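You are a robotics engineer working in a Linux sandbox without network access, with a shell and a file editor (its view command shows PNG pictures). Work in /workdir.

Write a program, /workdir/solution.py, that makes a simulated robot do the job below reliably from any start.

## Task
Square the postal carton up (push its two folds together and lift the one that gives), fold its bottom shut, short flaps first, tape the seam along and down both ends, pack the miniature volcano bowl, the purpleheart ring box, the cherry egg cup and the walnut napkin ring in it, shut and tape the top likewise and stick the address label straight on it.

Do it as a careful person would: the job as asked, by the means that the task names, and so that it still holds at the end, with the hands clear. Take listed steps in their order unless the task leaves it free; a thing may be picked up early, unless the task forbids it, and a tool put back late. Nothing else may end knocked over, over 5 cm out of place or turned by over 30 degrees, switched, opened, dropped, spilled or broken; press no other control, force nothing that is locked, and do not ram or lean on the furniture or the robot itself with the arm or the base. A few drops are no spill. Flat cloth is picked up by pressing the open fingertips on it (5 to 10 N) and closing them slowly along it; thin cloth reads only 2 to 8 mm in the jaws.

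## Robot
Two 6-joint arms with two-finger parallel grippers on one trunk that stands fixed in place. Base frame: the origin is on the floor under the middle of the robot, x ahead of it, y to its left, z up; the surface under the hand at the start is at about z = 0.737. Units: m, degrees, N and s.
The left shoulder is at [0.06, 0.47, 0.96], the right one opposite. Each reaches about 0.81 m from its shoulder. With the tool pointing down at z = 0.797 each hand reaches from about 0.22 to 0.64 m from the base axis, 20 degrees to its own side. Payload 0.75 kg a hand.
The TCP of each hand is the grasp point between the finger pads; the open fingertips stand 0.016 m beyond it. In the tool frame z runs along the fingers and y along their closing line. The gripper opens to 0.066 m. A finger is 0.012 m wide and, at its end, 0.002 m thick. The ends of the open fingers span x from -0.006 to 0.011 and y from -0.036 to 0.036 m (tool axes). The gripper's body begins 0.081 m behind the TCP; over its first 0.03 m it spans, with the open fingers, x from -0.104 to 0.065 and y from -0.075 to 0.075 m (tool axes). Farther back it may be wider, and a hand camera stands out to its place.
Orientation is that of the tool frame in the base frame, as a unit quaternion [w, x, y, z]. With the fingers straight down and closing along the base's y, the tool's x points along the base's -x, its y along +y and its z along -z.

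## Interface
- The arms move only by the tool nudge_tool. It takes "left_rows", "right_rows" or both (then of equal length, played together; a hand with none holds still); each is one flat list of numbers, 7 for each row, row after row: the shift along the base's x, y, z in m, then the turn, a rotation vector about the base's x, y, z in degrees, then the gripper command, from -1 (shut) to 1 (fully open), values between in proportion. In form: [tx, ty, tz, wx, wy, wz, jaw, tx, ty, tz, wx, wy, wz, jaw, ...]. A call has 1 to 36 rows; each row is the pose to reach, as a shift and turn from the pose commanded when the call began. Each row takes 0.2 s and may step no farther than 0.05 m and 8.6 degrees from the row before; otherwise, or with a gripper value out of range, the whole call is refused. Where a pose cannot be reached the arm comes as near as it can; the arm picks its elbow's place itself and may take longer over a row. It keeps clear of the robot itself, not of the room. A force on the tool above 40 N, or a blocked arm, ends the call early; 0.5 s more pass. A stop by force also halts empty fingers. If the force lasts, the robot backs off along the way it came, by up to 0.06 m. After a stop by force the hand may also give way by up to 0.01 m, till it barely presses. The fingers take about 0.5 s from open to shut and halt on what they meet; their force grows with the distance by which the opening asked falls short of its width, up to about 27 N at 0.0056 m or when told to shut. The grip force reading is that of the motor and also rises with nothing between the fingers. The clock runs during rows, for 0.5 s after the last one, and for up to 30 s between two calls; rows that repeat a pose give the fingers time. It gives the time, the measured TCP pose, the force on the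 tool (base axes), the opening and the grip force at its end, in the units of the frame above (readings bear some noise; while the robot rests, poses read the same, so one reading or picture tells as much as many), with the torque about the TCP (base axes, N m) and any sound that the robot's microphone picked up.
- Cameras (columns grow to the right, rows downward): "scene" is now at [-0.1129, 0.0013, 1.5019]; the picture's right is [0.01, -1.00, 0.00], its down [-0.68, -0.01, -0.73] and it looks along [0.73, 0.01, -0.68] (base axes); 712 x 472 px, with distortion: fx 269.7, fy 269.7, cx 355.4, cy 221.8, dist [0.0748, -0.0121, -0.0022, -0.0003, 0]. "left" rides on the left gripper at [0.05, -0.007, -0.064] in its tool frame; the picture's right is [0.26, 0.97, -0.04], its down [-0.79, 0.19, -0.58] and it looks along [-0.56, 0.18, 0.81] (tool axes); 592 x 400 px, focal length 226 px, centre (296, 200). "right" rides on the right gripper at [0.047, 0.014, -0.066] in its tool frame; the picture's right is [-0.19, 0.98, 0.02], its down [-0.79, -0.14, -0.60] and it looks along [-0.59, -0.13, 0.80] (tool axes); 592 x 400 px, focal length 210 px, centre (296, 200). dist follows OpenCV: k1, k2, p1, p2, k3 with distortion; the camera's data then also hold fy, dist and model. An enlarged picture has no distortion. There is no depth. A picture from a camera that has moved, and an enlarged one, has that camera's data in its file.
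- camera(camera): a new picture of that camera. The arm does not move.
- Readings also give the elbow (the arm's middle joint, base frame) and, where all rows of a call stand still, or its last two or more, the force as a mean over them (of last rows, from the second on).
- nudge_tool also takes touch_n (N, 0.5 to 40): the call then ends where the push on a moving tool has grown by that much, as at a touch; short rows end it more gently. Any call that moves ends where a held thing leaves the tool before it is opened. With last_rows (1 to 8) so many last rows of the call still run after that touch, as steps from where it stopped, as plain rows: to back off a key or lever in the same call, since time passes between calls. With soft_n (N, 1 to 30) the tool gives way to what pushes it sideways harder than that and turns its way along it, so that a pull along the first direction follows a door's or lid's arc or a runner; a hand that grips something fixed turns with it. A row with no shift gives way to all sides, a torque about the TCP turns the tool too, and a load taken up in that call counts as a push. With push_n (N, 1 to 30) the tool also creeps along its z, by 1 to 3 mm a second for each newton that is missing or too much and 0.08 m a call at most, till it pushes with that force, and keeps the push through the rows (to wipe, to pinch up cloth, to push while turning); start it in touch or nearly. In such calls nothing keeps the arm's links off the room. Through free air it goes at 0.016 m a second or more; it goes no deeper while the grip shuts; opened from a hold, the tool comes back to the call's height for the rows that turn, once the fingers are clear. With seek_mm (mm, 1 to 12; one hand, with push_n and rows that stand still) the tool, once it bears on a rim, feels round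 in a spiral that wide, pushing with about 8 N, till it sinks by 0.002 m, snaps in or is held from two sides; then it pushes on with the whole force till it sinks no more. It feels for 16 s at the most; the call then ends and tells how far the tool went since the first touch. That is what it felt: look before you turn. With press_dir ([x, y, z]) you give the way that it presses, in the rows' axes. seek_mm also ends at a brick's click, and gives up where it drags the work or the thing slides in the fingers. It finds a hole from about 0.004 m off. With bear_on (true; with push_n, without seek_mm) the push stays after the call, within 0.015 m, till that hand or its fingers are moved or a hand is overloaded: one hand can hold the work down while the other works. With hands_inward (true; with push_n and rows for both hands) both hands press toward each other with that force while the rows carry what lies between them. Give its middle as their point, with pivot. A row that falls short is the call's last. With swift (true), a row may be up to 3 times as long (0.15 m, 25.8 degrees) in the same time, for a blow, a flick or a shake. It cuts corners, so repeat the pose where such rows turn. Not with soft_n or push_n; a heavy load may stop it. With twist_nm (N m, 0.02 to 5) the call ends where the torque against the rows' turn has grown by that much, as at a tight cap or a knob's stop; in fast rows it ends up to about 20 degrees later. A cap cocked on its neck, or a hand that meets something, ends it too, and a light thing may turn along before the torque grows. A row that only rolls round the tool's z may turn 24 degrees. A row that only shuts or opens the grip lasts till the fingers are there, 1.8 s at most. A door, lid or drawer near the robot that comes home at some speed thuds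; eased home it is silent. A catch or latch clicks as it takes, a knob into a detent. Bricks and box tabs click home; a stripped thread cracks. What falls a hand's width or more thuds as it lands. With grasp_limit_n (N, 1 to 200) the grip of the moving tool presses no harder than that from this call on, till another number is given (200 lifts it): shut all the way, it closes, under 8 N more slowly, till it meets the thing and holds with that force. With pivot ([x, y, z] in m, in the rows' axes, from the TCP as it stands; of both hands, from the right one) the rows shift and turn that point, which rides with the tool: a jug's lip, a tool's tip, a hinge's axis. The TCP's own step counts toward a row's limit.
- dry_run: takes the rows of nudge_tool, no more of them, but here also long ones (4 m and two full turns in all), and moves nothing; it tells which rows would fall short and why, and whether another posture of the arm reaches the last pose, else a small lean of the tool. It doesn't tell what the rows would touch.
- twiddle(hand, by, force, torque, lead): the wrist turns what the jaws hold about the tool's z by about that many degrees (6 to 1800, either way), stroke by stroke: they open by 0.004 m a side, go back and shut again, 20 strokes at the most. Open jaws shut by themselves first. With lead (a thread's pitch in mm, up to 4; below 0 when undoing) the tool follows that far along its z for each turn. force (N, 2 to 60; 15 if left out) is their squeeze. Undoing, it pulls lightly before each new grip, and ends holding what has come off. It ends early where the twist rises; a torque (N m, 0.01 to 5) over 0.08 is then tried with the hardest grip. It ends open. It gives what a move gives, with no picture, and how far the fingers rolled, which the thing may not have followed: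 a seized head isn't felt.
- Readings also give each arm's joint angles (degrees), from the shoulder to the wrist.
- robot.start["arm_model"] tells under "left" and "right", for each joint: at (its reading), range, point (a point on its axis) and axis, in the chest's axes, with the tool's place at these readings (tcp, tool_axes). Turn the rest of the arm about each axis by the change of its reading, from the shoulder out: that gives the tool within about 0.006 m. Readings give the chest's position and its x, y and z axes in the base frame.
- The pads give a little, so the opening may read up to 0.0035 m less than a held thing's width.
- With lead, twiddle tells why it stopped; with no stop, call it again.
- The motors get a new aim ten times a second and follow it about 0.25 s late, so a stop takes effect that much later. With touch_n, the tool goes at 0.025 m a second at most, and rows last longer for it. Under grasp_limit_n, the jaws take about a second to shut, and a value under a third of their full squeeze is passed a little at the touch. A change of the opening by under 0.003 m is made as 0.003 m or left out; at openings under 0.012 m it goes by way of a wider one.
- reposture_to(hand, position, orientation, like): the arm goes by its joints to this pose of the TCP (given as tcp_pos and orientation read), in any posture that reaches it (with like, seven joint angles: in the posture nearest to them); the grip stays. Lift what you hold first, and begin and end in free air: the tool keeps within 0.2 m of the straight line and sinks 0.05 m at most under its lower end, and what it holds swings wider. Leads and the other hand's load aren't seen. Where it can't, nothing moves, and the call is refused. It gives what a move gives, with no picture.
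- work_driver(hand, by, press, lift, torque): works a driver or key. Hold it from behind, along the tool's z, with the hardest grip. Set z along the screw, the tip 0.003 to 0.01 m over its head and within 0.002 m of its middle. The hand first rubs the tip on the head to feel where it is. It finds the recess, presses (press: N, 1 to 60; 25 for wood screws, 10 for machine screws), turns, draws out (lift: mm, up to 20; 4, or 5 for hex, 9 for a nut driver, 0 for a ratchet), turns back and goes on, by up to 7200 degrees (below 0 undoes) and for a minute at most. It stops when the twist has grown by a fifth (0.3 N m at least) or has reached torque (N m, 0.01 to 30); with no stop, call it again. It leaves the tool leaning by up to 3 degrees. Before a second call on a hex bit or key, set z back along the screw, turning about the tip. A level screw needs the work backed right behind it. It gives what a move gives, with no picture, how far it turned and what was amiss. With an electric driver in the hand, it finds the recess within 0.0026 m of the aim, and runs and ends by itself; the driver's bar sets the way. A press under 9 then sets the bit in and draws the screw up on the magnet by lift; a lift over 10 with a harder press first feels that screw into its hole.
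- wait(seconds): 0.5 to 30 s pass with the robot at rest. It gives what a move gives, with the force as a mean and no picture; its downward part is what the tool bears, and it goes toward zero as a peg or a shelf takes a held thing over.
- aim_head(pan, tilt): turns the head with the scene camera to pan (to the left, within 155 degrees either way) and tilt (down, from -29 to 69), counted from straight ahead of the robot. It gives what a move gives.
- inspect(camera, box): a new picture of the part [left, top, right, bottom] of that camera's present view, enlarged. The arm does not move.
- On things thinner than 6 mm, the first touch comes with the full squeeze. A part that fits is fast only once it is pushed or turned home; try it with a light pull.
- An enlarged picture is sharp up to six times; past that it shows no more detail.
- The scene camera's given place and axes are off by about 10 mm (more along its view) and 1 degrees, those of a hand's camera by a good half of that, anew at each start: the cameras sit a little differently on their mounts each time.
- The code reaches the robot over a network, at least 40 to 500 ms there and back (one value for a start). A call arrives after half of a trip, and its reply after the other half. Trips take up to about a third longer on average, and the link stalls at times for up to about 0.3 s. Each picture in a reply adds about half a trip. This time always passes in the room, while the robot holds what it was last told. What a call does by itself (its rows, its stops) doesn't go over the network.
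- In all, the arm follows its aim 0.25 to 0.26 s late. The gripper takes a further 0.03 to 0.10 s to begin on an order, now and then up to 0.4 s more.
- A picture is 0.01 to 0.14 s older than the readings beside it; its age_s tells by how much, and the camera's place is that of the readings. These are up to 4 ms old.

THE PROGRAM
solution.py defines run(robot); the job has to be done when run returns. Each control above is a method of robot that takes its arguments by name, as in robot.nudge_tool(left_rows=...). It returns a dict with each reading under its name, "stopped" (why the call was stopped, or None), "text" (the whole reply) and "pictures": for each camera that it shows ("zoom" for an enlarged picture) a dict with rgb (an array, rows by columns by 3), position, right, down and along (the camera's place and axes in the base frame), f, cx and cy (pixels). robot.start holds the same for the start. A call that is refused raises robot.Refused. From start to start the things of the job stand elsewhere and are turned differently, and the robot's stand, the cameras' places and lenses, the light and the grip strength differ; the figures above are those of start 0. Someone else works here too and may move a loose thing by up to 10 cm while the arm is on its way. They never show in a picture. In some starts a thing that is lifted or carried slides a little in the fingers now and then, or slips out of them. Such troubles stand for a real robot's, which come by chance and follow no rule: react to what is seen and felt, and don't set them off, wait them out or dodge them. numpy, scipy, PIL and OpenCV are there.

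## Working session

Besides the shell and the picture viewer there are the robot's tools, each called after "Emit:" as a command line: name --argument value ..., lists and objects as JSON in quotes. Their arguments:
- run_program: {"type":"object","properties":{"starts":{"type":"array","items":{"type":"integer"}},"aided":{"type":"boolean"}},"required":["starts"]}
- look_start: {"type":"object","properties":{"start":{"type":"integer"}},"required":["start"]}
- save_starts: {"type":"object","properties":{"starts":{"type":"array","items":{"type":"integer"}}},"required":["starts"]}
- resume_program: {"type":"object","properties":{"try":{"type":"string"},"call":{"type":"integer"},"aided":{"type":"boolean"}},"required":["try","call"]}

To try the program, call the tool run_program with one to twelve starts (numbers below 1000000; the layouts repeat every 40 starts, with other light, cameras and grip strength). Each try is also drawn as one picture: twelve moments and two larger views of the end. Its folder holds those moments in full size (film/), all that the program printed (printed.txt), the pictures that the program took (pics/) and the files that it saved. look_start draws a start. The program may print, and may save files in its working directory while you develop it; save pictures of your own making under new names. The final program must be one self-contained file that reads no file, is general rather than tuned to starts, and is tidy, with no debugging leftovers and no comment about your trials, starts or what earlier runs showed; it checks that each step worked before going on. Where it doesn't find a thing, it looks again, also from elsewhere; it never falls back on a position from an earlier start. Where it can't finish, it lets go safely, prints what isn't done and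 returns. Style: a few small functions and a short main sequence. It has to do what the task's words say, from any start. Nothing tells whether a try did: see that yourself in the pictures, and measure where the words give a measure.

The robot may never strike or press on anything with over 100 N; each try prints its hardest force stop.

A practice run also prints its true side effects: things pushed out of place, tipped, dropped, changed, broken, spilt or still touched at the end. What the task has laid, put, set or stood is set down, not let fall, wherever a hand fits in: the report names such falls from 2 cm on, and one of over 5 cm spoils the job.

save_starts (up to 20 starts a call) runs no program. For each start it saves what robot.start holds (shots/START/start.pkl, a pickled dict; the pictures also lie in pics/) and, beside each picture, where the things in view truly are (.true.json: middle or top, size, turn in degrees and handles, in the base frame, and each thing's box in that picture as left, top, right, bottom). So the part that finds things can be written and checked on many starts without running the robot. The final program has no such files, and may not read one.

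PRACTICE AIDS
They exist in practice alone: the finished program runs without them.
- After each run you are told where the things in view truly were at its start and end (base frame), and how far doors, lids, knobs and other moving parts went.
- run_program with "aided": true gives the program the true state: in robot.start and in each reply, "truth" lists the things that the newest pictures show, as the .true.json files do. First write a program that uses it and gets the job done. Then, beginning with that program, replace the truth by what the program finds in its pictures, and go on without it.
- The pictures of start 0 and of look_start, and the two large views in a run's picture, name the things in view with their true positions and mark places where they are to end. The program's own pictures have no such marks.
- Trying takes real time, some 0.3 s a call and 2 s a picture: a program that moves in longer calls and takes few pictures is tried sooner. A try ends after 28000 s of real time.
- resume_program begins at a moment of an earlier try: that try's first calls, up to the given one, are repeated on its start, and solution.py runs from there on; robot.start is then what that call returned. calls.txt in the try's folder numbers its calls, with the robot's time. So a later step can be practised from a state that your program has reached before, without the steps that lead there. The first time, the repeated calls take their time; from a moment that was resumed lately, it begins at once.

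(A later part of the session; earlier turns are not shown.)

```bash
cd /workdir && cat src/e_items.py src/f_carton.py
```

```text
SLOTS = {BOWL: (-0.038, 1), CASE: (-0.028, -1), CUP: (0.028, 1), RING: (0.036, -1)}
PACKING_LEAN, PACKING_YAW = -20, 65


def grips(item, lean):
    """Poses in which the open fingers stand on either side of an item."""
    yaws = range(0, 360, 15) if item.half[0] < 0.002 else (-15, 0, 15, 165, 180, 195)
    point = item.centre + (item.top - item.centre[2] - 0.008) * 0.42 * Z
    return [tip_at(point, turn(Z, bearing(item.along) + yaw) @ turn(Y, lean) @ DOWN, OPEN) for yaw in yaws]


def check_grip(arm, name, width):
    if arm.gap < width:
        raise Failed(f"the {name} is not in the hand")


def pick(g, arm, name, grip, height):
    g.approach(name, **{arm.side: above(grip, height)})
    arm.move(above(grip, 0.045), free=True)
    arm.move(grip, grip._replace(jaw=SHUT), step=0.012, hold=3, grasp_limit_n=15)
    note(g, 'grip', name)  # dbg
    check_grip(arm, name, 0.025)
    arm.move(above(arm.goal, height), step=0.018)
    check_grip(arm, name, 0.025)


def put(arm, name, pose, height):
    """Set an item down, open the fingers just clear of it and go up."""
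    arm.swing(above(pose, height)._replace(jaw=SHUT))
    arm.move(above(pose, 0.4 * height)._replace(jaw=SHUT), step=0.02, free=True)
    arm.move(pose._replace(jaw=SHUT), step=0.01)
    note(arm.rig, 'put', name)  # dbg
    check_grip(arm, name, 0.025)
    arm.move(pose._replace(jaw=min(OPEN, (arm.gap + 0.012) / 0.033 - 1)), hold=3, grasp_limit_n=200)
    arm.move(above(arm.goal, height), step=0.018)


def free_spots(g, solids):
    """Spots on the table, each with a mark that is 0 if it looks bare and has room around it, and less otherwise."""
    spots = np.array(list(product(np.arange(0.3, 0.51, 0.02), np.arange(-0.04, 0.31, 0.02), [g.table])))
    shot, disc = g.look(spots, 0.05), np.array([r * heading(a) for r in (0.015, 0.03) for a in range(0, 360, 15)])
    edges = sample(norm(cv2.GaussianBlur(shot.edges, (0, 0), 4), axis=-1), shot.pixel(spots[:, None] + disc)).max(1)
    room = np.min([distance(spots, solid._replace(top=9)) for solid in solids], 0)
    return zip(np.minimum(0, (room - 0.045) / 0.02) + np.minimum(0, 0.15 - edges) * 3, spots)


def shift_item(g, name, worth):
    """Take an item to the free spot that is worth most, turned as the right hand needs it for packing."""
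    thing, solids = g.things[name], g.solids(name)
    item = thing.solid
    spots = sorted((mark + worth(item._replace(centre=spot)), *spot) for mark, spot in free_spots(g, solids) if mark > -1.5)[-5:]

    def room(arm, pose):
        return min(ease(arm, [pose, above(pose)], solids), 0.7) - pose.R[2, 2] / 2

    def ways(arm, lean):
        first, grip = best_of((room(arm, grip), grip) for grip in grips(item, lean))
        for (mark, *spot), yaw in product(spots, range(-120, 121, 20)):
            place, askew = moved(grip, turn(Z, yaw), item.centre, np.array(spot)), abs(item.along @ heading(PACKING_YAW + 90 - yaw))
            yield first + room(arm, place) + mark - abs(yaw) / 1500 - 80 * item.half[0] * askew, (arm, grip, place, spot, yaw)
    arm, grip, place, spot, yaw = best_of(way for arm in g.arms for lean in range(-60, 61, 15) for way in ways(arm, lean))[1]
    log('  shift', name, arm.side, fmt(item.centre * 1000), '->', fmt(np.array(spot) * 1000), yaw, fmt([s[0] * 100 for s in spots]), 'ease', fmt([100 * ease(arm, [p, above(p)], solids) for p in (grip, place)]), f'{grip.R[2, 2]:.2f}')  # dbg
    pick(g, arm, name, grip, 0.08)
    put(arm, name, place, 0.08)
    g.things[name] = thing._replace(place=(*spot[:2], thing.place[2] + yaw, *thing.place[3:]))
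    g.swing(*PARK)
    g.see(name)


def packing_grip(g, item, solids):
    """How easily the right hand takes an item, leaning as it must in the box, and its grip for that."""
    def mark(pose):
        easy = min(ease(g.right, [pose, above(pose), above(pose, 0.205)], solids), 0.8)
        return easy - abs(g.right.angles(pose)[6]) / 1000 if easy > 0 else easy
    return best_of((mark(pose), pose) for pose in grips(item, PACKING_LEAN))


def box_walls(box):
    """The walls and the flaps of the upright box, as blocks."""
    sides = zip((box.left, box.seam, -box.left, -box.seam), box.flaps, 2 * ((SHORT, LONG), (LONG, SHORT)))
    points = [(box.lid + (span + BOARD) / 2 * out + r * slope(out, 90 + fold), out, length)
              for out, fold, (span, length) in sides for r in np.linspace(0, FLAP, 4)]
    return [Solid(point, out, (0, length / 2), BOARD / 2, point[2] + BOARD) for point, out, length in points]


def put_in(g, name, grip):
    """Lower an item to its own place on the floor of the box."""
    box, walls, (along, row) = g.carton, box_walls(g.carton), SLOTS[name]
    spot = np.array([*box.centre[:2], g.table]) + axes(box.seam) @ (along, 0.031 * row, 2 * BOARD + 0.002)
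    places = [moved(grip, turn(Z, box.yaw + 90 * row + yaw) @ turn(Y, PACKING_LEAN) @ DOWN @ grip.R.T, g.things[name].solid.centre, spot)
              for yaw in range(-30, 31, 3)]
    place = max(places, key=lambda pose: min(margin(g.right.angles(pose)) / 500,
                                             *(clearance(above(pose, z), walls) for z in (0, 0.03, 0.06))))
    log('  in', name, round(1000 * clearance(place, walls)), round(margin(g.right.angles(place))))  # dbg
    pick(g, g.right, name, grip, 0.205)
    put(g.right, name, place, 0.195)
    del g.things[name]


def unpacked(g):
    return [name for name in ITEMS if name in g.things]


def pack_one(g):
    """Pack an item that the right hand can take; if there is none, bring one within its reach."""
    items = {name: g.see(name).solid for name in unpacked(g)}
    options = {name: packing_grip(g, item, g.solids(name)) for name, item in items.items()}
    name = max(items, key=lambda name: options[name][0])
    log('  pack', name, fmt([100 * o[0] for o in options.values()]))  # dbg
    if options[name][0] > 0.2 - 0.1 * g.attempt:
        return put_in(g, name, options[name][1])
    name = min(items, key=lambda name: norm(items[name].centre[:2] - (0.3, 0.12)))
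    solids = g.solids(name)
    shift_item(g, name, lambda item: packing_grip(g, item._replace(along=heading(PACKING_YAW), half=(0.003, 0)), solids)[0] - item.centre[0])


BENCH, SEAM = np.array([0.40, -0.125, 0]), -18


def bench_place(g):
    """Where the carton stands for folding, taping and packing, as a block."""
    places = [Solid(BENCH + [x, y, g.table], heading(SEAM), (LONG / 2 + BOARD, SHORT / 2 + BOARD), 0.0, g.table + WALL + FLAP)
              for x in (0, -0.01, -0.02) for y in np.arange(-0.04, 0.05, 0.01)]
    fixed = g.solids("carton", *ITEMS)
    return max(places, key=lambda place: 2 * min(0.035, *(gap(place, solid) for solid in fixed)) - norm((place.centre - BENCH)[:2]))


def footprint(flat):
    return Solid(flat.centre, flat.seam, ((LONG + SHORT) / 2, WALL / 2 + FLAP), 0.0, flat.centre[2] + 0.007)


def slide_way(flat, to, count=6):
    """The flat carton on its way to another place; it shifts early and turns late."""
    return [flat._replace(centre=flat.centre + t * (2 - t) * (to.centre - flat.centre), yaw=flat.yaw + t * t * (to.yaw - flat.yaw))
            for t in np.linspace(0, 1, count)]


def on_top(flat, left, force=0.0, up=0.0):
    """Fingertips on top of the flat carton, toward its two folds."""
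    top = flat.centre + (0.007 + up) * Z
    return (tip_at(top - 0.14 * flat.seam, tool_axes(left, -Z), -0.4, -force * Z),
            tip_at(top + 0.06 * flat.seam, tool_axes(-Z, heading(-150)), -0.4, -force * Z))


def slide(g, flat, to):
    """Press on the flat carton with both hands and slide it to another place."""
    way, height = slide_way(flat, to._replace(centre=to.centre + 0.012 * unit(to.centre - flat.centre)), 9), SHORT * slope(X, g.carton.angle)[2]
    left = max((slope(heading(yaw), -pitch) for pitch in (75, 60, 45) for yaw in (-100, -85, -30, -15)),
               key=lambda left: ease(g.left, [on_top(t, left)[0] for t in way]))
    g.approach("carton", *on_top(flat, left, up=height + 0.075))
    g.move(on_top(flat, left, up=height + 0.015), free=True)
    g.move(*(on_top(t, left, 5, -0.003) for t in way), step=0.008)
    g.move(on_top(to, left), on_top(to, left, up=height + 0.075))


def on_folds(carton, angle, force=0.0, out=0.0, up=(0, 0), tilt=11):
    """The corner of one left finger in the left fold, the flanks of the right fingers on the right fold.

    That finger stands on the table, so its tilt sets its corner to the crease's height. From square on,
    the right hand bears down so that the table alone holds the carton."""
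    u, v, left = carton.seam, carton.left, left_fold(carton)
    right = left + LONG * u + SHORT * slope(u, angle)
    t = np.interp(angle, (15, 70), (0, 1))
    R = turn(Z, 55 * max(0, 1 - 1.7 * t)) @ turn(v, (tilt - 44) * t * t - tilt) @ turn(u, -32 * (1 - t * t)) @ tool_axes(-Z, -u)
    return (finger_at(left - (0.008 + out) * u + (0.002 + 0.003 * t + up[0]) * Z, R, v, force * (0.5 - 0.4 * t) * u),
            tip_at(right + (0.008 + 0.012 * t + out) * u + (up[1] - 0.004 - 0.003 * t) * Z, turn(v, -26 * t) @ tool_axes(-Z, u), 0.3,
                   -force * slope(u, np.interp(angle, (0, 80, 92, 110), (0, 32, 72, 85)))))


def strength(point):
    """How hard the right arm can push sideways at a point before it counts as blocked."""
    return min(27, 0.052 * STIFFNESS[0] / norm(point[:2] - (0.06, -0.47)) ** 2)


def push_folds(g, carton, tilt):
    """Push the folds together and lift the right one, which gives, so far over that the walls spring back to square."""
    def go(*steps):
        g.move(*(on_folds(carton, max(angle, carton.angle), force, out, up, tilt) for angle, force, out in steps), step=0.008, swing=5)

    def go_right(*steps):
        g.right.move(*(on_folds(carton, angle, force, 0, up)[1] for angle, force in steps), step=0.006)
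    g.approach("carton", *on_folds(carton, carton.angle, 0, 0.008, (0.08, 0.08), tilt))
    g.hoped = [lying(left_fold(carton), carton.yaw, angle) for angle in (20, 45, 70, 88)]
    g.move(*(on_folds(carton, carton.angle, 0, 0.008, (z, z), tilt) for z in (0.02, 0.008)), free=True)
    up, flat = (0.008 - feel_down(g.left), 0), carton.angle < 6
    if flat:
        feel_down(g.right)
        up = up[0], g.right.p[2] + 0.003 - on_folds(carton, carton.angle)[1].p[2]
    go((0, 0, 0.008), (0, 8, 0))
    span = norm(g.left.tip - g.right.tip)
    for force in (13, 18, 21, 23, 25, 27) if flat else (14,):
        go((8, force, 0))
        if norm(g.right.sent.p - g.right.told.p) > 0.053 or norm(g.right.force) > 23:
            break
    note(g, f'up {fmt(np.array(up) * 1000)} force {force} span {span:.3f}')  # dbg
    go((12, force - 2, 0), (17, 18, 0), (24, 13, 0), (40, 7, 0))
    note(g, f'span {norm(g.left.tip - g.right.tip):.3f}')  # dbg
    if norm(g.left.tip - g.right.tip) > span + 0.012:
        go((20, 6, 0), (0, 4, 0), (0, 0, 0.005))
        raise Failed("the carton did not open")
    go((55, 5, 0), (70, 4, 0), (80, 4, 0), (92, 10, 0))
    note(g, 'square')  # dbg
    g.left.move(above(shifted(g.left.goal, -0.01 * carton.seam), 0.06), above(shifted(g.left.goal, -0.15 * carton.seam), 0.16))
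    go_right(*((angle, 9) for angle in np.linspace(100, 142, 5)))
    g.call("wait", seconds=10)
    note(g, 'over')  # dbg
    go_right((125, 5), (110, 3), (100, 0))
    g.right.move(above(shifted(g.right.goal, 0.04 * carton.seam)), step=0.015)


def leaning_room(flat, solid):
    """How far a block is from the left wall when that leans out past square."""
    reach = min(0.125, 1.35 * (solid.top - flat.centre[2] + 0.012))
    return gap(solid, footprint(flat._replace(centre=flat.centre - reach * flat.seam))) - 0.008


def hinders(item, flat, to, bench):
    """Whether an item is in the way of sliding the carton to a place, squaring it there and standing it on the bench."""
    return (gap(item, bench) < 0.03 or (item.centre - bench.centre) @ heading(SEAM + 90) < 0.125 or leaning_room(to, item) < 0
            or min(clearance(on_folds(to, angle, out=0.015)[0], [item]) for angle in (2, 45, 90)) < 0.008
            or to is not flat and min(gap(item, footprint(t)) for t in slide_way(flat, to)[1:]) < 0.008)


def squaring_place(g, flat, bench, bother):
    """The place for squaring that the hands reach well and that asks for the least moving about."""
    fixed, items = g.solids("carton", *ITEMS), [g.things[name].solid for name in ITEMS]

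    def mark(to):
        hands = [on_folds(to, 2, out=0.008), on_folds(to, 45), on_folds(to, 90), (on_folds(to, 90)[0], on_folds(to, 142)[1])]
        room = min(ease(arm, poses, fixed) for arm, poses in zip(g.arms, zip(*hands)))
        if room < 0:
            return room - 9
        gaps = [min(gap(footprint(t), solid) for solid in [PLATFORM, *fixed]) for t in slide_way(flat, to)]
        return (min(room, 0.6) + 50 * min(0, min(gaps) - min(gaps[0], 0.015), *(leaning_room(to, solid) for solid in fixed))
                + strength(hands[0][1].p) / 20 - 0.15 * sum(hinders(item, flat, to, bench) for item in items) - bother * (to is not flat)
                - norm(to.centre - flat.centre) - abs(to.yaw - flat.yaw) / 200)
    return max([flat] + [flat._replace(centre=np.array([x, y, flat.centre[2]]), yaw=yaw) for x in np.arange(0.36, 0.45, 0.02)
                         for y in np.arange(-0.26, -0.05, 0.02) for yaw in (flat.yaw, -90, -75, -60)], key=mark)


def make_room(g, flat, to, bench):
    for name in ITEMS:
        item = g.things[name].solid
        if hinders(item, flat, to, bench):
            shift_item(g, name, lambda there: -norm(there.centre - item.centre)
                       - 2 * hinders(there._replace(centre=there.centre - 0.005 * Y, half=(0, 0), round=0.035), flat, to, bench))


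def square_up(g):
    bench = bench_place(g)
    for bother in (0.15, 0.3, 0.5) if g.carton.angle < 55 else ():
        flat = lying(left_fold(g.carton), g.carton.yaw)
        to = squaring_place(g, flat, bench, bother + g.carton.angle / 100)
        log('  place', fmt(flat.centre[:2] * 1000), round(flat.yaw), '->', fmt(to.centre[:2] * 1000), round(to.yaw), 'bench', fmt(bench.centre * 1000))  # dbg
        make_room(g, flat, to, bench)
        if to is flat:
            break
        slide(g, flat, to)
        see_carton(g, *(lying(left_fold(on), on.yaw, g.carton.angle) for on in slide_way(flat, to)[3:]))
    push_folds(g, g.carton, (11, 7, 15)[g.attempt % 3])


def stand(g):
    """Take the open carton by a long bottom flap and stand it on its top flaps."""
    carton, (u, v, w) = g.carton, g.carton.axes.T
    to = Carton(bench_place(g).centre + (FLAP + WALL / 2) * Z, SEAM, 180 - carton.angle, UPRIGHT)
    hinge = carton.centre + (SHORT * slope(u, carton.angle) + BOARD * w) / 2 - (WALL / 2 + BOARD) * v

    def way(bend, yaw):
        grip = tip_at(hinge - 0.038 * v, turn(w, yaw) @ tool_axes(v, u), SHUT)
        bent, edge = moved(grip, turn(u, -bend), hinge, hinge), hinge - FLAP * v
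        around = moved(grip, turn(u, -bend), edge, edge + min(bend, 25) * 0.0006 * w)._replace(jaw=OPEN)
        last = moved(grip, to.axes @ turn(Z, 180) @ carton.axes.T, carton.centre, to.centre)
        return [shifted(around, -0.06 * around.R[:, 2]), around, bent, last]
    near, around, bent, last = way(*max(product(range(0, 41, 5), (-20, 0, 20, 40)),
                                        key=lambda c: min(ease(g.right, way(*c)), 0.8) - c[0] / 200 - c[1] / 1000))
    log('  stand ease', round(ease(g.right, [near, around, bent, last]), 2))  # dbg
    g.approach("carton", right=above(near, 0.05))
    g.hoped = [to]
    g.right.move(near, free=True)
    g.right.move(around, step=0.015)
    g.right.move(bent, step=0.015, hold=1)
    note(g, 'pinch')  # dbg
    check_grip(g.right, "flap", 0.0008)
    hanging = moved(last, turn(Z, (carton.yaw - SEAM) % 360 - 180), last.p, [*(bent.p + last.p)[:2] / 2, last.p[2] + 0.07])
    g.right.move(above(bent, 0.04), hanging, above(last, 0.07), above(last, 0.015), step=0.02, free=True)
    note(g, 'hang')  # dbg
    g.right.move(last, last._replace(jaw=0), step=0.008, hold=2)
    g.right.move(above(g.right.goal))


def on_flap(hinge, inward, angle, radius, force):
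    """A point on the outside of a flap that is folded in by an angle, and the push that folds it on."""
    along, push = slope(inward, 90 - angle), slope(inward, -angle)
    return hinge + radius * along - BOARD * push, force * push


def on_short_flaps(box, angle, radius, force=0.0, gap=0.066):
    """One finger of each hand on a short flap; the other comes down outside the end wall."""
    for s in (1, -1):
        point, push = on_flap(box.rim - s * (LONG / 2 * box.seam + 0.012 * box.left), s * box.seam, angle, radius, force)
        yield finger_at(point, tool_axes(slope(-s * box.left, -64), s * box.left), s * box.seam, push, gap)


def fold_short_flaps(g):
    """Fold both short flaps in so far that they spring back to level."""
    def go(*steps, **options):
        g.move(*(on_short_flaps(g.carton, *step) for step in steps), **options)
    g.hoped = [g.carton._replace(flaps=(g.carton.flaps[0], 92, g.carton.flaps[2], 92))]
    g.swing(*on_short_flaps(g.carton, -15, 0.1))
    go((-25, 0.06), free=True)
    go((0, 0.055, 1), (20, 0.052, 4), (45, 0.05, 5), (70, 0.046, 5), (95, 0.042, 5), (125, 0.042, 5),
       (138, 0.044, 5, 0.052), (146, 0.045, 3, 0.036), (156, 0.046, 0, 0.024), step=0.007, hold=3)
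    g.call("wait", seconds=7)
    note(g, 'short')  # dbg
    go((125, 0.044, 0), (90, 0.044), (15, 0.075), step=0.015)
    g.move(*([shifted(arm.goal, SIDE[arm.side] * out * g.carton.left + 0.035 * Z) for arm in g.arms] for out in (0.04, 0.16)))


def on_long_flaps(box, angle, radius, force=0.0):
    """Both open fingers of each hand on a long flap."""
    for inward in (-box.left, box.left):
        point, push = on_flap(box.rim - SHORT / 2 * inward + BOARD * Z - 0.025 * box.seam, inward, angle, radius, force)
        yield tip_at(point, tool_axes(slope(inward, -32), -Z), OPEN, push)


def fold_long_flaps(g):
    """Fold both long flaps in, which also squares the box and turns it to suit the hands."""
    def go(box, *steps, **options):
        g.move(*(on_long_flaps(box, *step) for step in steps), **options)
    shut = g.carton._replace(yaw=SEAM, angle=90, flaps=(53, 90, 53, 90))
    g.hoped = [shut]
    g.swing(*on_long_flaps(g.carton, -45, 0.13))
    go(g.carton, (-50, 0.065), free=True)
    go(g.carton, (-25, 0.06), (-5, 0.06), step=0.007)
    go(shut, (0, 0.058, 3), (20, 0.058, 6), (45, 0.058, 6), (70, 0.056, 6), (90, 0.052, 7), step=0.007)
    g.call("wait", seconds=6)
    note(g, 'long')  # dbg
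    go(shut, (70, 0.056), (20, 0.07), (-45, 0.13), step=0.015)


def on_walls(point, seam, roll, force=0.0, out=0.0, pitch=7):
    """The open fingers of both hands on the long walls; they grip only when nearly square to them."""
    for left in (np.cross(Z, seam), np.cross(seam, Z)):
        yield tip_at(point + (SHORT / 2 + BOARD + out) * left, tool_axes(slope(-left, -pitch), slope(-seam, 18 - roll)), 0.6, -force * left)


def carry_box(g, way):
    """Squeeze the box between the hands and take it along a way of points, each with its seam and roll."""
    def off(point, seam, roll, up, out=0.06, pitch=20):
        return on_walls(point + up * Z, seam, roll, 0, out, pitch)
    first, last = partial(on_walls, *way[0]), partial(on_walls, *way[-1])
    g.approach("carton", *off(*way[0], 0.1))
    g.move(first(0, 0.015), free=True)
    g.move(first(0), first(8), step=0.008)
    g.move(*(on_walls(point + 0.018 * Z, seam, roll, 8) for point, seam, roll in way), last(8), last(0), step=0.012, swing=5)
    note(g, 'tipped')  # dbg
    g.move(off(*way[-1], 0.005, 0.015, 10), off(*way[-1], 0.035, 0.025, 15), off(*way[-1], 0.1), off(*way[-1], 0.16))


def centre_box(g):
    """Take the upright box back to the bench if it has got away from there."""
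    box, bench = g.carton, bench_place(g).centre
    if box.upright and (norm((box.centre - bench)[:2] / (0.025, 0.04)) > 1 or abs(box.yaw - SEAM) > 14):
        to, up = box._replace(centre=np.array([*bench[:2], box.centre[2]]), yaw=SEAM), 0.032 * Z
        log('  !! centre box', fmt((box.centre - bench)[:2] * 1000), round(box.yaw))  # dbg
        carry_box(g, [(box.centre + up, box.seam, 90), (to.centre + up, to.seam, 90)])
        see_carton(g, to, box)


def tip_over(g):
    """Squeeze the box ahead of its middle and tip it onto the face that is toward the robot, higher up where things stand close."""
    box, bench, solids = g.carton, bench_place(g).centre, g.solids("carton")
    half, ahead, back, stance = (0.109, 0.012, 0.025, ON_END) if box.upright else (0.0545, 0.032, 0.02, UPRIGHT)
    to = bench - back * heading(SEAM)

    def tipping(yaw, up):
        foot = np.array([*box.centre[:2], g.table]) + (ahead + 0.75 * up) * box.seam
        return [(foot + t * (to - foot) + slope(X, 90 * t) @ (0.13 + up, 0, half + ahead + 0.75 * up) * Z,
                 heading(box.yaw + t * (SEAM + yaw - box.yaw)), 90 * t) for t in np.linspace(0, 1, 10)]
    way = max((tipping(yaw, up) for up in (0, 0.006, 0.012) for yaw in (0, 5, 10)),
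              key=lambda way: min(0.007, *(round(clearance(next(on_walls(*at)), solids), 3) for at in way)))
    log('  tip', round(1000 * (way[0][0][2] - g.table)), round(bearing(way[-1][1])))  # dbg
    g.hoped = [Carton(to if box.upright else bench, bearing(way[-1][1]), 90, stance, base=90)]
    carry_box(g, way)


def in_long_flaps(box, angle, radius, force=0.0):
    """One finger of each hand on the inside of a long flap."""
    for inward, pitch in ((-box.left, 55), (box.left, 75)):
        point, push = on_flap(box.rim - SHORT / 2 * inward + BOARD * Z, inward, angle, radius, 1)
        yield finger_at(point + BOARD * push, tool_axes(slope(box.seam, -pitch), -box.seam), inward, -force * push)


def spread_flaps(g):
    """Bend the long flaps outward to make room for the hand."""
    def go(*steps, **options):
        g.move(*(in_long_flaps(g.carton, *step) for step in steps), **options)
    g.hoped = [g.carton._replace(flaps=(-20, 0, -20, 0))]
    g.swing(*in_long_flaps(g.carton, 0, 0.12))
    go((10, 0.09), (20, 0.055), free=True)
    go((0, 0.052, 1), (-20, 0.052, 5), (-48, 0.052, 5), step=0.007)
    g.call("wait", seconds=5)
    note(g, 'spread')  # dbg
    go((-30, 0.055), (0, 0.08), (0, 0.12))
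```

```bash
cd /workdir && cat src/g_tape.py src/h_label.py src/i_job.py; cat dev/hooks.py dev/b.sh dev/L.sh
```

```text
ROLLER, NOSE, GRIP = np.array([[0.141, -0.05, 0.029], [0.153, -0.05, 0], [-0.05, -0.017, 0.023]])
GUN = Tool(np.array([0.142, 0.036, 0.136]), np.array([0.085, -0.02, 0.085]), 4.4)
DROOP = turn((4, 1, 2.5), -4.8) @ turn(Y, -48) @ turn(X, 180)
HELD = Pose(GUN.tip - DROOP @ ROLLER, DROOP)


def on_gun(gun, droop, slip=0.0):
    """The right hand on the handle of the tape gun, which has its nose on the table and droops by an angle."""
    return Pose(gun.p + gun.R @ (NOSE + turn(Y, droop) @ (GRIP - slip * X - NOSE)), tool_axes(-Z, gun.R[:, 0]), SHUT)


def wrist_within(arm, pose, sign):
    """The pose with the wrist rolled one way round, and short of its stop."""
    q = arm.angles(pose)
    if q is None:
        raise Failed("the tape gun is out of reach")
    sign = sign or np.sign(q[6])
    q[6] = sign * min(sign * q[6] % 360, 173)
    return pose._replace(R=arm.pose(q).R), sign


def gun_way(arm, gun, slip=0.0):
    """The hand lifts the handle, and the gun droops in the fingers until the handle rests against the hand."""
    sign = wrist_within(arm, on_gun(gun, 0), 0)[1]
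    way = [wrist_within(arm, on_gun(gun, droop, slip), sign)[0] for droop in (0, 12, 24, 36, 48)]
    return way + [above(way[-1], 0.04), above(way[0], 0.3)]


def take_gun(g):
    gun = g.see("tape gun").pose
    if norm(gun.p - g.gun_home.p) > 0.04 and not g.gun_out:
        g.gun_home = gun
    way, arm = gun_way(g.right, gun), g.right
    g.approach("tape gun", right=above(way[0], 0.15)._replace(jaw=OPEN))
    arm.move(above(way[0], 0.045)._replace(jaw=0.6), free=True)
    arm.move(way[0]._replace(jaw=0.6), way[0], step=0.012, hold=3, grasp_limit_n=10)
    check_grip(arm, "tape gun", 0.012)
    arm.tool, g.gun_out = GUN, True
    arm.move(*way[1:6], step=0.015, hold=5)
    arm.move(*way[5:], step=0.02, grasp_limit_n=200)
    g.swing(*PARK)


def put_gun(g):
    way, arm = gun_way(g.right, g.gun_home, 0.012)[::-1], g.right
    arm.move(PARK[1]._replace(jaw=SHUT))
    arm.swing(way[0])
    arm.move(*way[1:3], step=0.02)
    arm.tool = FINGERS
    arm.move(*way[3:], step=0.012, grasp_limit_n=10)
    arm.move(way[-1]._replace(jaw=0.6), hold=2, grasp_limit_n=200)
    arm.move(above(arm.goal, 0.15))
    g.gun_out = False
    note(g, 'gun back', 'tape gun')  # dbg


def on_lid(box, along, across, force=0.0):
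    """Both left fingers on the shut flaps, so far toward the robot and to the right."""
    return tip_at(box.lid - along * box.seam - across * box.left + 0.006 * Z, tool_axes(slope(-box.left, -30), -Z), 0.6, -force * Z)


def see_shut(g, flaps):
    match, thing = g.look_closely("carton", [as_thing(g.carton._replace(flaps=flaps), g.table)])
    seen(g, 'carton', thing, match)  # dbg
    return as_carton(thing)


def hold_flaps(g):
    """Lay the left fingers across both long flaps, at the near end of the seam."""
    on = partial(on_lid, g.carton, 0.065)
    g.left.swing(above(on(0.03), 0.085))
    g.left.move(above(on(0.03), 0.06), free=True)
    g.left.move(above(on(0.03), 0.035), on(0.014, 8), on(0.014, 12), step=0.008)
    box = see_shut(g, 4 * [88])
    if min(box.flaps[::2]) < 72:
        raise Failed("the long flaps did not stay down")
    g.hoped, g.carton = [box._replace(flaps=g.carton.flaps)], box._replace(flaps=LEVEL)


def hold_box(g):
    """Move the left fingers to the left flap, clear of the tape."""
    on = partial(on_lid, g.carton, 0.015, -0.056)
    g.left.move(above(g.left.goal, 0.02), above(on(), 0.018), step=0.015, free=True)
    g.left.move(on(), on(13), step=0.008)


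class Taping:
    """Steers the roller of the held gun by sight. Places are (toward the robot, right, up) from the middle of the lid."""

    def __init__(self, g):
        self.g, self.arm, self.held, self.fix, self.error = g, g.right, HELD, np.zeros(3), np.zeros(6)
        match, error = fit(g.look(corners(self.model(*self.error)), 0.05), self.model, self.error, (0.003, 0.003, 0.003, 8, 8, 8), (16, 8, 4, 2, 1))
        gun = self.gun(error)
        self.held = Pose((gun.p - self.arm.p) @ self.arm.R, self.arm.R.T @ gun.R)
        note_gun(self, match, error)  # dbg
        if match < 0.15 or norm(error[3:]) > 16:
            raise Failed("the tape gun hangs askew")

    def gun(self, error):
        R = Rot.from_rotvec(np.radians(error[3:])).as_matrix() @ self.arm.R
        return Pose(self.arm.p + error[:3] + R @ self.held.p, R @ self.held.R)

    def model(self, *error):
        return placed(rigid_shape("tape gun"), self.gun(error))

    def sight(self):
        """Look where the box is, and at which place the roller."""
        g, box = self.g, as_thing(self.g.carton, self.g.table)
        shot = g.look(corners([*self.model(*self.error), *box.parts[::3]]), 0.025)
        match, self.error = best_of(fit(shot, self.model, guess, (0.003, 0.003, 0.003, 4, 4, 4), hiders=[corners(box.parts)])
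                                    for guess in (self.error, np.zeros(6)))
        x, y, yaw = fit(shot, lambda *place: box.model(*place, *box.place[3:]), box.place[:3], (0.004, 0.004, 2), hiders=self.model(*self.error))[1]
        g.carton, gun = g.carton._replace(centre=np.array([x, y, g.carton.centre[2]]), yaw=yaw), self.gun(self.error)
        note_gun(self, match, self.error)  # dbg
        check_grip(self.arm, "tape gun", 0.012)
        return (gun.p + gun.R @ ROLLER - g.carton.lid) @ axes(-g.carton.seam)

    def pose(self, place, tilt, push=NO_PUSH):
        B = axes(-self.g.carton.seam)
        R = B @ turn(Y, tilt) @ np.column_stack([-Z, -X, Y]) @ turn(Y, max(0, tilt - 10) / 12) @ self.held.R.T
        return Pose(self.g.carton.lid + B @ (place + self.fix) - R @ (self.held.p + self.held.R @ ROLLER), R, SHUT, B @ push)

    def go(self, *steps, step=0.006):
        self.arm.move(*(self.pose(*s) for s in steps), step=step)

    def correct(self, place, normal=NO_PUSH, gain=1.0):
        """Look how far the roller is from a place, and allow for that from now on; along a normal it is the push that counts."""
        arm, miss = self.arm, self.sight() - place
        lag = (arm.p - arm.goal.p + (arm.R - arm.goal.R) @ GUN.tip) @ axes(-self.g.carton.seam)
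        self.fix += gain * (normal * ((lag + miss) @ normal) - miss)
        log('miss', fmt(miss * 1000), 'lag', fmt(lag * 1000), 'fix', fmt(self.fix * 1000))  # dbg
        if np.abs(self.fix).max() > 0.1:
            raise Failed("the tape gun does not follow the seam")
        return miss

    def set_on(self, place, tilt, normal, force, give=0.0):
        """Press the roller on the box at a place, with its middle on the seam, allowing for the give of the grip."""
        for _ in range(3):
            self.go((place + 0.014 * normal, tilt), step=0.015)
            if norm(self.correct(place + 0.014 * normal) / (2, 1, 2)) < 0.004:
                break
        self.fix -= give
        for last in (False, False, True):
            self.go((place + 0.008 * normal, tilt), (place, tilt), (place, tilt, -force * normal))
            if abs(self.correct(place, normal)[1]) < 0.005 or last:
                break
            self.arm.move(shifted(self.arm.goal, axes(-self.g.carton.seam) @ normal * 0.012)._replace(push=NO_PUSH))

    def roll(self, start, end, tilt, normal, force, stride):
        push = force * (0.3 * unit(end - start) - normal)
        for place in np.linspace(start, end, int(np.ceil(norm(end - start) / stride)) + 1)[1:]:
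            pose = self.pose(place, tilt, push)
            self.arm.move(self.arm.goal._replace(push=pose.push), pose, step=0.005)
            self.correct(place, normal, 0.7)


def tape(g):
    """Hold the long flaps down, roll tape up the far end, along the seam and down the near end, and cut it there."""
    def at(along, height):
        return np.array([along, 0, height])
    take_gun(g)
    t, end = Taping(g), LONG / 2 + BOARD + 0.012
    hold_flaps(g)
    t.go((at(-0.14, 0.01) + 0.14 * Y, 6), (at(-0.145, -0.02), 6), step=0.02)
    t.set_on(at(-end, -0.052), 6, -X, 4.5)
    t.roll(at(-end, -0.052), at(-end, -0.006), 6, -X, 4.5, 0.02)
    t.go((at(-end - 0.01, 0), 6), (at(-end - 0.01, 0.026), 6))
    t.set_on(at(-0.1, 0.012), 6, Z, 9)
    t.roll(at(-0.1, 0.012), at(-0.01, 0.012), 3, Z, 9, 0.026)
    hold_box(g)
    t.correct(at(-0.01, 0.012), Z)
    t.roll(at(-0.01, 0.012), at(0.1, 0.012), 6, Z, 9, 0.03)
    t.go((at(0.1, 0.026), 15), (at(0.105, 0.028), 62), (at(end + 0.014, 0.026), 62), step=0.012)
    g.left.move(g.left.goal._replace(push=g.left.goal.push - 4 * g.carton.seam))
    t.set_on(at(end, -0.01), 62, X, 5, (0, 0.005, -0.005))
    t.roll(at(end, -0.01), at(end, -0.056), 62, X, 5, 0.02)
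    t.go((at(end, -0.056), 44, -3 * X), (at(end - 0.005, -0.056), 33, -3 * X))
    t.go((at(0.16, -0.05), 30), (at(0.16, 0.08), 30), step=0.015)
    g.left.move(g.left.goal._replace(push=-10 * Z), above(g.left.goal))
    put_gun(g)


def covered(shot, box, start, end, slack):
    """Whether a strip that is yellower than the card runs all the way between two places of the box, give or take some sideways."""
    line = box.lid + np.linspace(start, end, 12) @ [box.seam, Z]

    def yellow(*offsets):
        return sample(shot.tone, shot.pixel(line[:, None] + np.outer(offsets, box.left)))[..., 2].mean(1)
    marks = max((yellow(c - 0.014, c - 0.008, c + 0.008, c + 0.014) - yellow(c - 0.045, c - 0.035, c + 0.035, c + 0.045)
                 for c in np.linspace(-slack, slack, 9)), key=np.mean)
    log('  covered', fmt(marks * 100))  # dbg
    return np.sort(marks)[1] > 0.15


def taped(g):
    """Look at the seam and the near end with the head, and at the far end with the right hand's camera."""
    box, end = see_shut(g, LEVEL), LONG / 2 + BOARD
    shot = g.look(corners(g.things["carton"].parts[::3]), 0.02)
    if not (covered(shot, box, (0.098, 0), (-0.098, 0), 0.005) & covered(shot, box, (-end, -0.008), (-end, -0.045), 0.005)):
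        return False
    g.carton = box
    centre_box(g)
    box, side = g.carton, heading(g.carton.yaw - 35)
    g.right.swing(Pose(box.lid + end * box.seam + 0.055 * side + 0.04 * Z, tool_axes(slope(box.left, -78), side), OPEN))
    shot = g.look(box.lid + end * box.seam - 0.03 * Z, 0.09, "right")
    g.swing(*PARK)
    return covered(shot, box, (end, -0.018), (end, -0.036), 0.02)


NIP, BESIDE = 0.014, 0.032


def on_label(label, yaw, pitch, jaw, back=0.0):
    """The left fingers, one over the other, at the near edge of the label, or so far back from there."""
    along = label.R @ heading(yaw)
    return tip_at(label.p - (LABEL[0] / 2 - NIP) * label.R[:, 0] - back * along, tool_axes(slope(along, -pitch), np.cross(along, Z)), jaw)


def label_place(box):
    return Pose(box.lid + BESIDE * box.left + 0.001 * Z, axes(box.seam))


def see_label(g, length=LABEL[0]):
    """The match and the pose of the label, of which so long a part, from its far edge on, lies on the lid."""
    box, place = g.carton, label_place(g.carton)
    guess = Thing(lambda: [block((LABEL[0] - length) / 2 * X, np.diag([length, *LABEL[1:]]))], place.p[2], (*place.p[:2], box.yaw), (0.008, 0.008, 5))
    shot = g.look(place.p, 0.1)
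    shot.keep_white()
    match, found = fit(shot, guess.model, guess.place, guess.spread, (16, 8, 4, 2, 1))
    seen(g, 'label', guess._replace(place=found), match)  # dbg
    return match, guess._replace(place=found).pose


def take_label(g):
    """Pinch the label where it stands out from the feeder and peel it off; gives the angle at which the hand holds it."""
    label, solids = above(g.see("label feeder").pose, FEEDER), g.solids("label feeder")

    def mark(yaw):
        poses = on_label(label, yaw, 18, 0, 0.05), on_label(label, yaw, 18, 0)
        return min(0.8, ease(g.left, poses, solids), ease(g.left, [on_label(label_place(g.carton), yaw, 27, SHUT)])) - abs(yaw) / 100
    yaw = max(range(-25, 26, 5), key=mark)
    log('  label yaw', yaw, round(mark(yaw), 2))  # dbg
    on = partial(on_label, label, yaw, 18)
    g.approach("label feeder", above(on(0, 0.05), 0.1))
    g.left.move(on(0, 0.05), on(0, 0.025), step=0.02, free=True)
    g.left.move(on(0), above(on(SHUT), 0.003), step=0.008, hold=3)
    note(g, 'pinch', 'label')  # dbg
    g.left.move(*(above(on(SHUT, 0.3 * up), up) for up in (0.01, 0.1)), step=0.006)
    note(g, 'lifted', 'label')  # dbg
    return yaw


def dab(g, label, along, force, up=0.0):
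    return tip_at(label.p + along * label.R[:, 0] + up * Z, tool_axes(slope(g.carton.seam, -75), -g.carton.seam), 0.2, -force * Z)


def lay_label(g):
    """Lay the label beside the seam, set it straight by sight, and pin it with the right hand while the left lets go."""
    yaw, place = take_label(g), label_place(g.carton)
    on = partial(on_label, place, yaw)
    g.left.move(above(on(18, SHUT), 0.1), step=0.02, free=True)
    g.left.move(above(on(18, SHUT), 0.04), above(on(22, SHUT), 0.02), step=0.006)
    for _ in range(4):
        match, label = see_label(g, 0.06)
        if match < 0.2:
            raise Failed("the label is not in the hand")
        if norm(label.p - place.p) < 0.004 and norm(rotvec(label.R @ place.R.T)) < 1.5:
            break
        on = partial(on_label, moved(on.args[0], place.R @ label.R.T, label.p, place.p), yaw)
        g.left.move(above(on(22, SHUT), 0.035), above(on(22, SHUT), 0.02), step=0.004)
    g.left.move(above(on(27, SHUT), 0.009), step=0.004)
    g.right.swing(dab(g, label, 0.04, 0, 0.1))
    g.right.move(dab(g, label, 0.04, 0, 0.02), free=True)
    g.right.move(dab(g, label, 0.04, 0), dab(g, label, 0.04, 7), step=0.006)
    note(g, 'pinned', 'label')  # dbg
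    g.left.move(g.left.goal._replace(jaw=-0.8), hold=2)
    g.left.move(above(on(27, -0.8, 0.04), 0.011), step=0.004)
    g.left.move(above(shifted(on(27, -0.8, 0.06), 0.14 * g.carton.left)))
    g.right.move(above(g.right.goal))


def press_label(g):
    """Dab the label on all along; wiping would drag the box."""
    on = partial(dab, g, see_label(g)[1])
    g.right.swing(on(0.049, 0, 0.08))
    for along in np.linspace(0.049, -0.049, 7):
        g.right.move(on(along, 0, 0.012), free=True)
        g.right.move(on(along, 0), *3 * [on(along, 7)], on(along, 0, 0.012), step=0.006)
    g.right.move(above(g.right.goal))
    g.pressed = True


def labelled(g):
    match, label = see_label(g)
    return g.pressed and match > 0.3 and abs(label.R[:, 0] @ g.carton.left) < 0.09


def let_go(g):
    """Put down what the hands hold and take them clear."""
    trouble = Failed, g.robot.Refused
    if g.right.tool.weight and g.right.gap > 0.012:
        with suppress(*trouble):
            g.right.move(above(g.right.goal, np.clip(1.1 - g.right.p[2], 0.04, 0.12)), step=0.015)
            put_gun(g)
    for arm in g.arms:
        arm.tool = FINGERS
        with suppress(*trouble):
            if arm.goal.jaw == SHUT and arm.gap > 0.001:
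                feel_down(arm, 0.25)
            arm.move(Pose(arm.p, arm.R, min(OPEN, (arm.gap + 0.012) / 0.033 - 1)), hold=2, grasp_limit_n=200)
            arm.move(above(arm.goal, np.clip(1 - arm.p[2], 0.04, 0.2)), step=0.015)


def until(g, step, done):
    """Take a step, and again as long as a look shows that it is not done."""
    reason = "it did not work"
    for g.attempt in range(6):
        g.hoped = []
        begin(g, step)  # dbg
        try:
            centre_box(g)
            step(g)
        except (Failed, g.robot.Refused) as trouble:
            reason = trouble
            note(g, f'FAILED {trouble} @{traceback.extract_tb(trouble.__traceback__)[1].lineno}')  # dbg
            let_go(g)
        see_carton(g, *g.hoped, g.carton)
        with suppress(Failed):
            if done(g):
                return
    raise Failed(reason)


def shutting(end):
    return [(f"folding the short {end} flaps", fold_short_flaps, lambda g: min(g.carton.flaps[1::2]) > 82),
            (f"folding the long {end} flaps", fold_long_flaps, lambda g: min(g.carton.flaps[::2]) > 35),
            (f"taping the {end}", tape, taped)]


JOB = [("squaring the carton up", square_up, lambda g: g.carton.angle > 75),
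       ("standing it on end", stand, lambda g: g.carton.upright),
       *shutting("bottom"),
       ("turning it over", tip_over, lambda g: g.carton.upright and g.carton.base),
       ("spreading the top flaps", spread_flaps, lambda g: max(g.carton.flaps[::2]) < -6),
       *((f"packing thing {k}", pack_one, lambda g, k=k: len(unpacked(g)) <= 4 - k) for k in (1, 2, 3, 4)),
       *shutting("top"),
       ("laying the label on", lay_label, lambda g: see_label(g)[0] > 0.3),
       ("pressing it on straight", press_label, labelled)]


def run(robot):
    g, to_do = Worker(robot), list(JOB)
    try:
        survey(g)
        while to_do:
            until(g, *to_do[0][1:])
            del to_do[0]
        print("The carton is packed, taped and labelled.")
    except (Failed, robot.Refused) as trouble:
        let_go(g)
        print(f"Stopped, as {trouble}. Not done: " + "; ".join(name for name, _, _ in to_do))

import io, json, pickle, traceback, types, time
_calls = open('calls.pkl', 'wb'); _log = open('log.txt', 'w'); _states = open('states.pkl', 'wb')
np.set_printoptions(precision=4, suppress=True, linewidth=200)
STATE = None; STOP = 99; NOTES = True
def log(*a, **k): print(*a, file=_log, flush=True, **k)
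def V(*a): return np.array(a, float)
def fmt(v): return ' '.join(f'{x:.0f}' for x in v)
class _Pk(pickle.Pickler):
    def persistent_id(self, o):
        if isinstance(o, Rig): return '_G'
        return o.__name__ if isinstance(o, (type, types.FunctionType)) and globals().get(o.__name__) is o else None
class _Un(pickle.Unpickler):
    def persistent_load(self, k): return globals()[k]
def _name(n):
    for k in (*ITEMS, 'tape gun'):
        if n.endswith(k) and 'goal' not in n: return k
    return n.replace('postal carton ', '').replace('address ', '')
_Worker = Worker
class Worker(_Worker):
    def __init__(self, robot):
        globals()['_G'] = self; self.truth = {}; self.n = 0; self.clock = 0
        if STATE: self.robot = robot; self.__dict__.update(_Un(io.BytesIO(STATE)).load())
        else: self.robot = robot; self.take(robot.start); super().__init__(robot)
        pickle.dump(dict({k: v for k, v in robot.start.items() if k != 'pictures'}, n=self.n if STATE else 0), open('start.pkl', 'wb'))
    def take(self, r):
        tr = r.get("truth") or []
        for t in (tr['things'] if isinstance(tr, dict) else tr): t['n'] = self.n; self.truth[_name(t['name'])] = t
    def call(self, name, **kw):
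        self.n += 1
        try: r = super().call(name, **kw)
        except self.robot.Refused as e: log('  ! refused', self.n, name, str(e)[:150]); pickle.dump(('refused', kw, {}), _calls); raise
        self.take(r); self.clock = r.get('clock', self.clock)
        pickle.dump((name, kw, {k: v for k, v in r.items() if k != 'pictures'}), _calls); _calls.flush()
        if name not in ('inspect', 'camera'):
            extra = [l.split('; the commanded')[0][:130] for l in r['text'].split('\n') if l and not l.startswith(('left_', 'right_', 'left joints', 'right joints', 'chest', 'head', 'clock', 'stops so far'))]
            for l in extra: log(f'<{l[7:]}>', end=' ') if l.startswith('heard') else log('  !', self.n, l)
        return r
    def play(self, poses, free, options):
        for a in poses:
            q = a.q; worst = 99; sing = 99
            for P in poses[a]:
                q2 = a.angles(P); worst = min(worst, margin(q2)); q = q if q2 is None else q2; sing = min(sing, abs(q[5]))
            if worst < 1 or sing < 8: log('  !! limit', self.n + 1, a.side, round(worst), 'sing', round(sing), fmt(q), where())
        return super().play(poses, free, options)
def where():
    return '/'.join(f'{f.name}:{f.lineno}' for f in traceback.extract_stack() if f.name not in ('<module>', 'run', 'until', 'move', 'swing', 'play', 'where', 'go', 'approach', 'nudge_tool', 'call'))[-40:]
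def true_carton(g):
    T = {k: t for k, t in g.truth.items() if t['n'] == g.n}
    if 'postal carton' not in T: return None
    t = T['postal carton']; W = [T[k] for k in ('left wall', 'right wall', 'back wall') if k in T]
    c = (V(*t['centre']) + V(*T['back wall']['centre'])) / 2 if 'back wall' in T else None
    return c, t, (180 - W[0]['now'] if 'back' in W[0]['name'] else W[0]['now']) if W else -1, ' '.join(sorted(''.join(w[0] for w in k.split()[:2][::-1]) + f"{v['now']:.0f}" for k, v in T.items() if k.endswith('flap') and abs(v['now']) > 2))
def seen(g, name, thing, match):
    s = f'  {g.n} {name} {match:.2f} {fmt(V(*thing.place[:2]) * 1000)} {fmt(thing.place[2:3] if name != "carton" else thing.place[2:])}'
    if name == 'carton':
        tc = true_carton(g)
        if tc: s += f" | e {fmt((thing.place[:2] - tc[0][:2]) * 1000) if tc[0] is not None else '?'} yaw {tc[1]['yaw']:.0f} tilt {tc[1]['tilt']} a {tc[2]:.0f} {tc[3]}"
    else:
        t = g.truth.get('label' if 'label' in name else name)
        if t and t['n'] == g.n: s += f" | e {fmt((V(*thing.place[:2]) - t['centre'][:2]) * 1000)} yaw {t.get('yaw', 0):.0f}" + (f" TILT {t['tilt']}" if t.get('tilt') else '')
        if name in ITEMS and match > .45 and (not t or t['n'] != g.n or norm(V(*thing.place[:2]) - t['centre'][:2]) < .004): return
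    log(s)
def note(g, text, key='carton'):
    if not NOTES: return log(f'  {g.n} {text}')
    P = {'carton': V(.41, -.13, .84), 'label': g.left.tip}.get(key)
    if P is None: P = min((a.tip for a in g.arms), key=lambda p: p[2])
    g.look(P, .22 if key in ('carton', 'tape gun') else .12); s = ''
    if key == 'carton':
        tc = true_carton(g)
        if tc: s = f"{fmt(V(*tc[1]['centre']) * 1000)} yaw {tc[1]['yaw']:.0f} tilt {tc[1]['tilt']} a {tc[2]:.0f} {tc[3]}"
    elif key in g.truth and g.truth[key]['n'] == g.n:
        t = g.truth[key]; s = f"{fmt(V(*t['centre']) * 1000)} yaw {t.get('yaw', 0):.0f} tilt {t.get('tilt')} z {fmt((V(*t['foot_top_z']) - g.table) * 1000)} tip {fmt((P - g.table * Z) * 1000)}"
    log(f'  {g.n} {text}:', s, *(f"| {a.side[0]} {fmt((a.p - a.goal.p) * 1000)} F {fmt(a.force)} g {a.gap * 1000:.0f}" for a, p in zip(g.arms, PARK) if norm(a.p - p.p) > .05))
def gun_true(g, guess):
    t = g.truth['tape gun']; c = V(*t['centre']); h = V(*t['handles'][0]) - c
    def res(w):
        R = Rot.from_rotvec(w).as_matrix() @ guess
        return np.r_[(R @ V(-.093, -.018, 0) - h) / .0006, (np.degrees(np.arccos(np.clip(R[2, 2], -1, 1))) - t['tilt']) / .4, (np.abs(R[2]) @ V(.307, .125, .058) - np.diff(t['foot_top_z'])) / .001, np.cross(R[:,1],g.right.R[:,1]) * 40]
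    return c, Rot.from_rotvec(min((least_squares(res, g.right.R[:,1]*k + 1e-3) for k in (-.7,0,.7)),key=lambda r:r.cost).x).as_matrix() @ guess
def note_gun(t, match, error):
    g = t.g; gun = t.gun(t.error); r = gun.p + gun.R @ ROLLER; B = axes(-g.carton.seam); s = f'  {g.n} {match:.2f}'
    if error is not t.error: s += f' held {fmt((t.held.p + t.held.R @ ROLLER) * 1000)} rot {fmt(error[3:])}'
    if g.truth.get('tape gun', {}).get('n') == g.n:
        c, G = gun_true(g, g.right.R @ HELD.R); true = c + G @ (ROLLER - .029 * Z); tc = true_carton(g); s += f' e {fmt((r - true) @ B * 1000)}'
        F = [v['centre'] for k, v in g.truth.items() if k.endswith('flap') and k.split()[0] in ('front', 'back') and v['centre'][2] > g.carton.lid[2] - .02 and v['n'] == g.n]
        if len(F) == 2 and error is t.error:
            lid = np.mean(F, 0) + .002 * Z; Bt = axes(-heading((tc[1]['yaw'] + 90) % 180 - 90)) if tc else B
            s += f' box {fmt((g.carton.lid - lid) @ B * 1000)} TRUE {fmt((true - lid) @ Bt * 1000)}'
    log(s, end=' ' if error is t.error else '\n')
def begin(g, step):
    log(f'== {g.k} {step.__name__} #{g.attempt} call {g.n} t {g.clock:.0f} cpu {time.process_time():.0f}')
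    b = io.BytesIO(); _Pk(b).dump({k: v for k, v in g.__dict__.items() if k not in ('robot', 'truth')})
    pickle.dump((g.n, b.getvalue()), _states); _states.flush()
def run(robot):
    g = Worker(robot)
    try:
        if not STATE:
            survey(g); g.k = 0
            if 'postal carton' in g.truth: log('table e', round(1000 * (g.table - g.truth['postal carton']['foot_top_z'][0]), 1))
        for g.k in range(g.k, min(STOP, len(JOB))): until(g, *JOB[g.k][1:])
        g.k += 1; begin(g, run); log('DONE')
    except Exception:
        log('ABORT', traceback.format_exc()[-350:]); let_go(g)
#!/bin/bash
# usage: b.sh [STOP] [RUN CALL]   (dev build)   |  b.sh final
cd /workdir
if [ "$1" == final ]; then cat src/?_*.py | grep -v '# dbg$' > solution.py
else cat src/?_*.py dev/hooks.py > solution.py; echo "STOP = ${1:-99}" >> solution.py
 [ -n "$2" ] && { dev/res.py $2 $3; cat dev/st.py >> solution.py; }
fi
python3 -m py_compile solution.py
#!/bin/bash
# L.sh RUN_startN [from-regex [to-regex]] : log part;  no regex = digest
f=/workdir/runs/$1/log.txt
if [ -z "$2" ]; then grep -E "^== .* #[1-9]|FAILED|!|search|calib|table|ABORT|DONE|Error|Failed" $f | sed 's/<[^>]*> //g' | grep -vE "0.00 0.00|pack_one #1|tip_over #1" | cut -c1-${W:-140}
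else sed -n "/$2/,/${3:-ZZZ}/p" $f | sed 's/<a rip[^>]*> /R /g' | cut -c1-${W:-160}; fi
```

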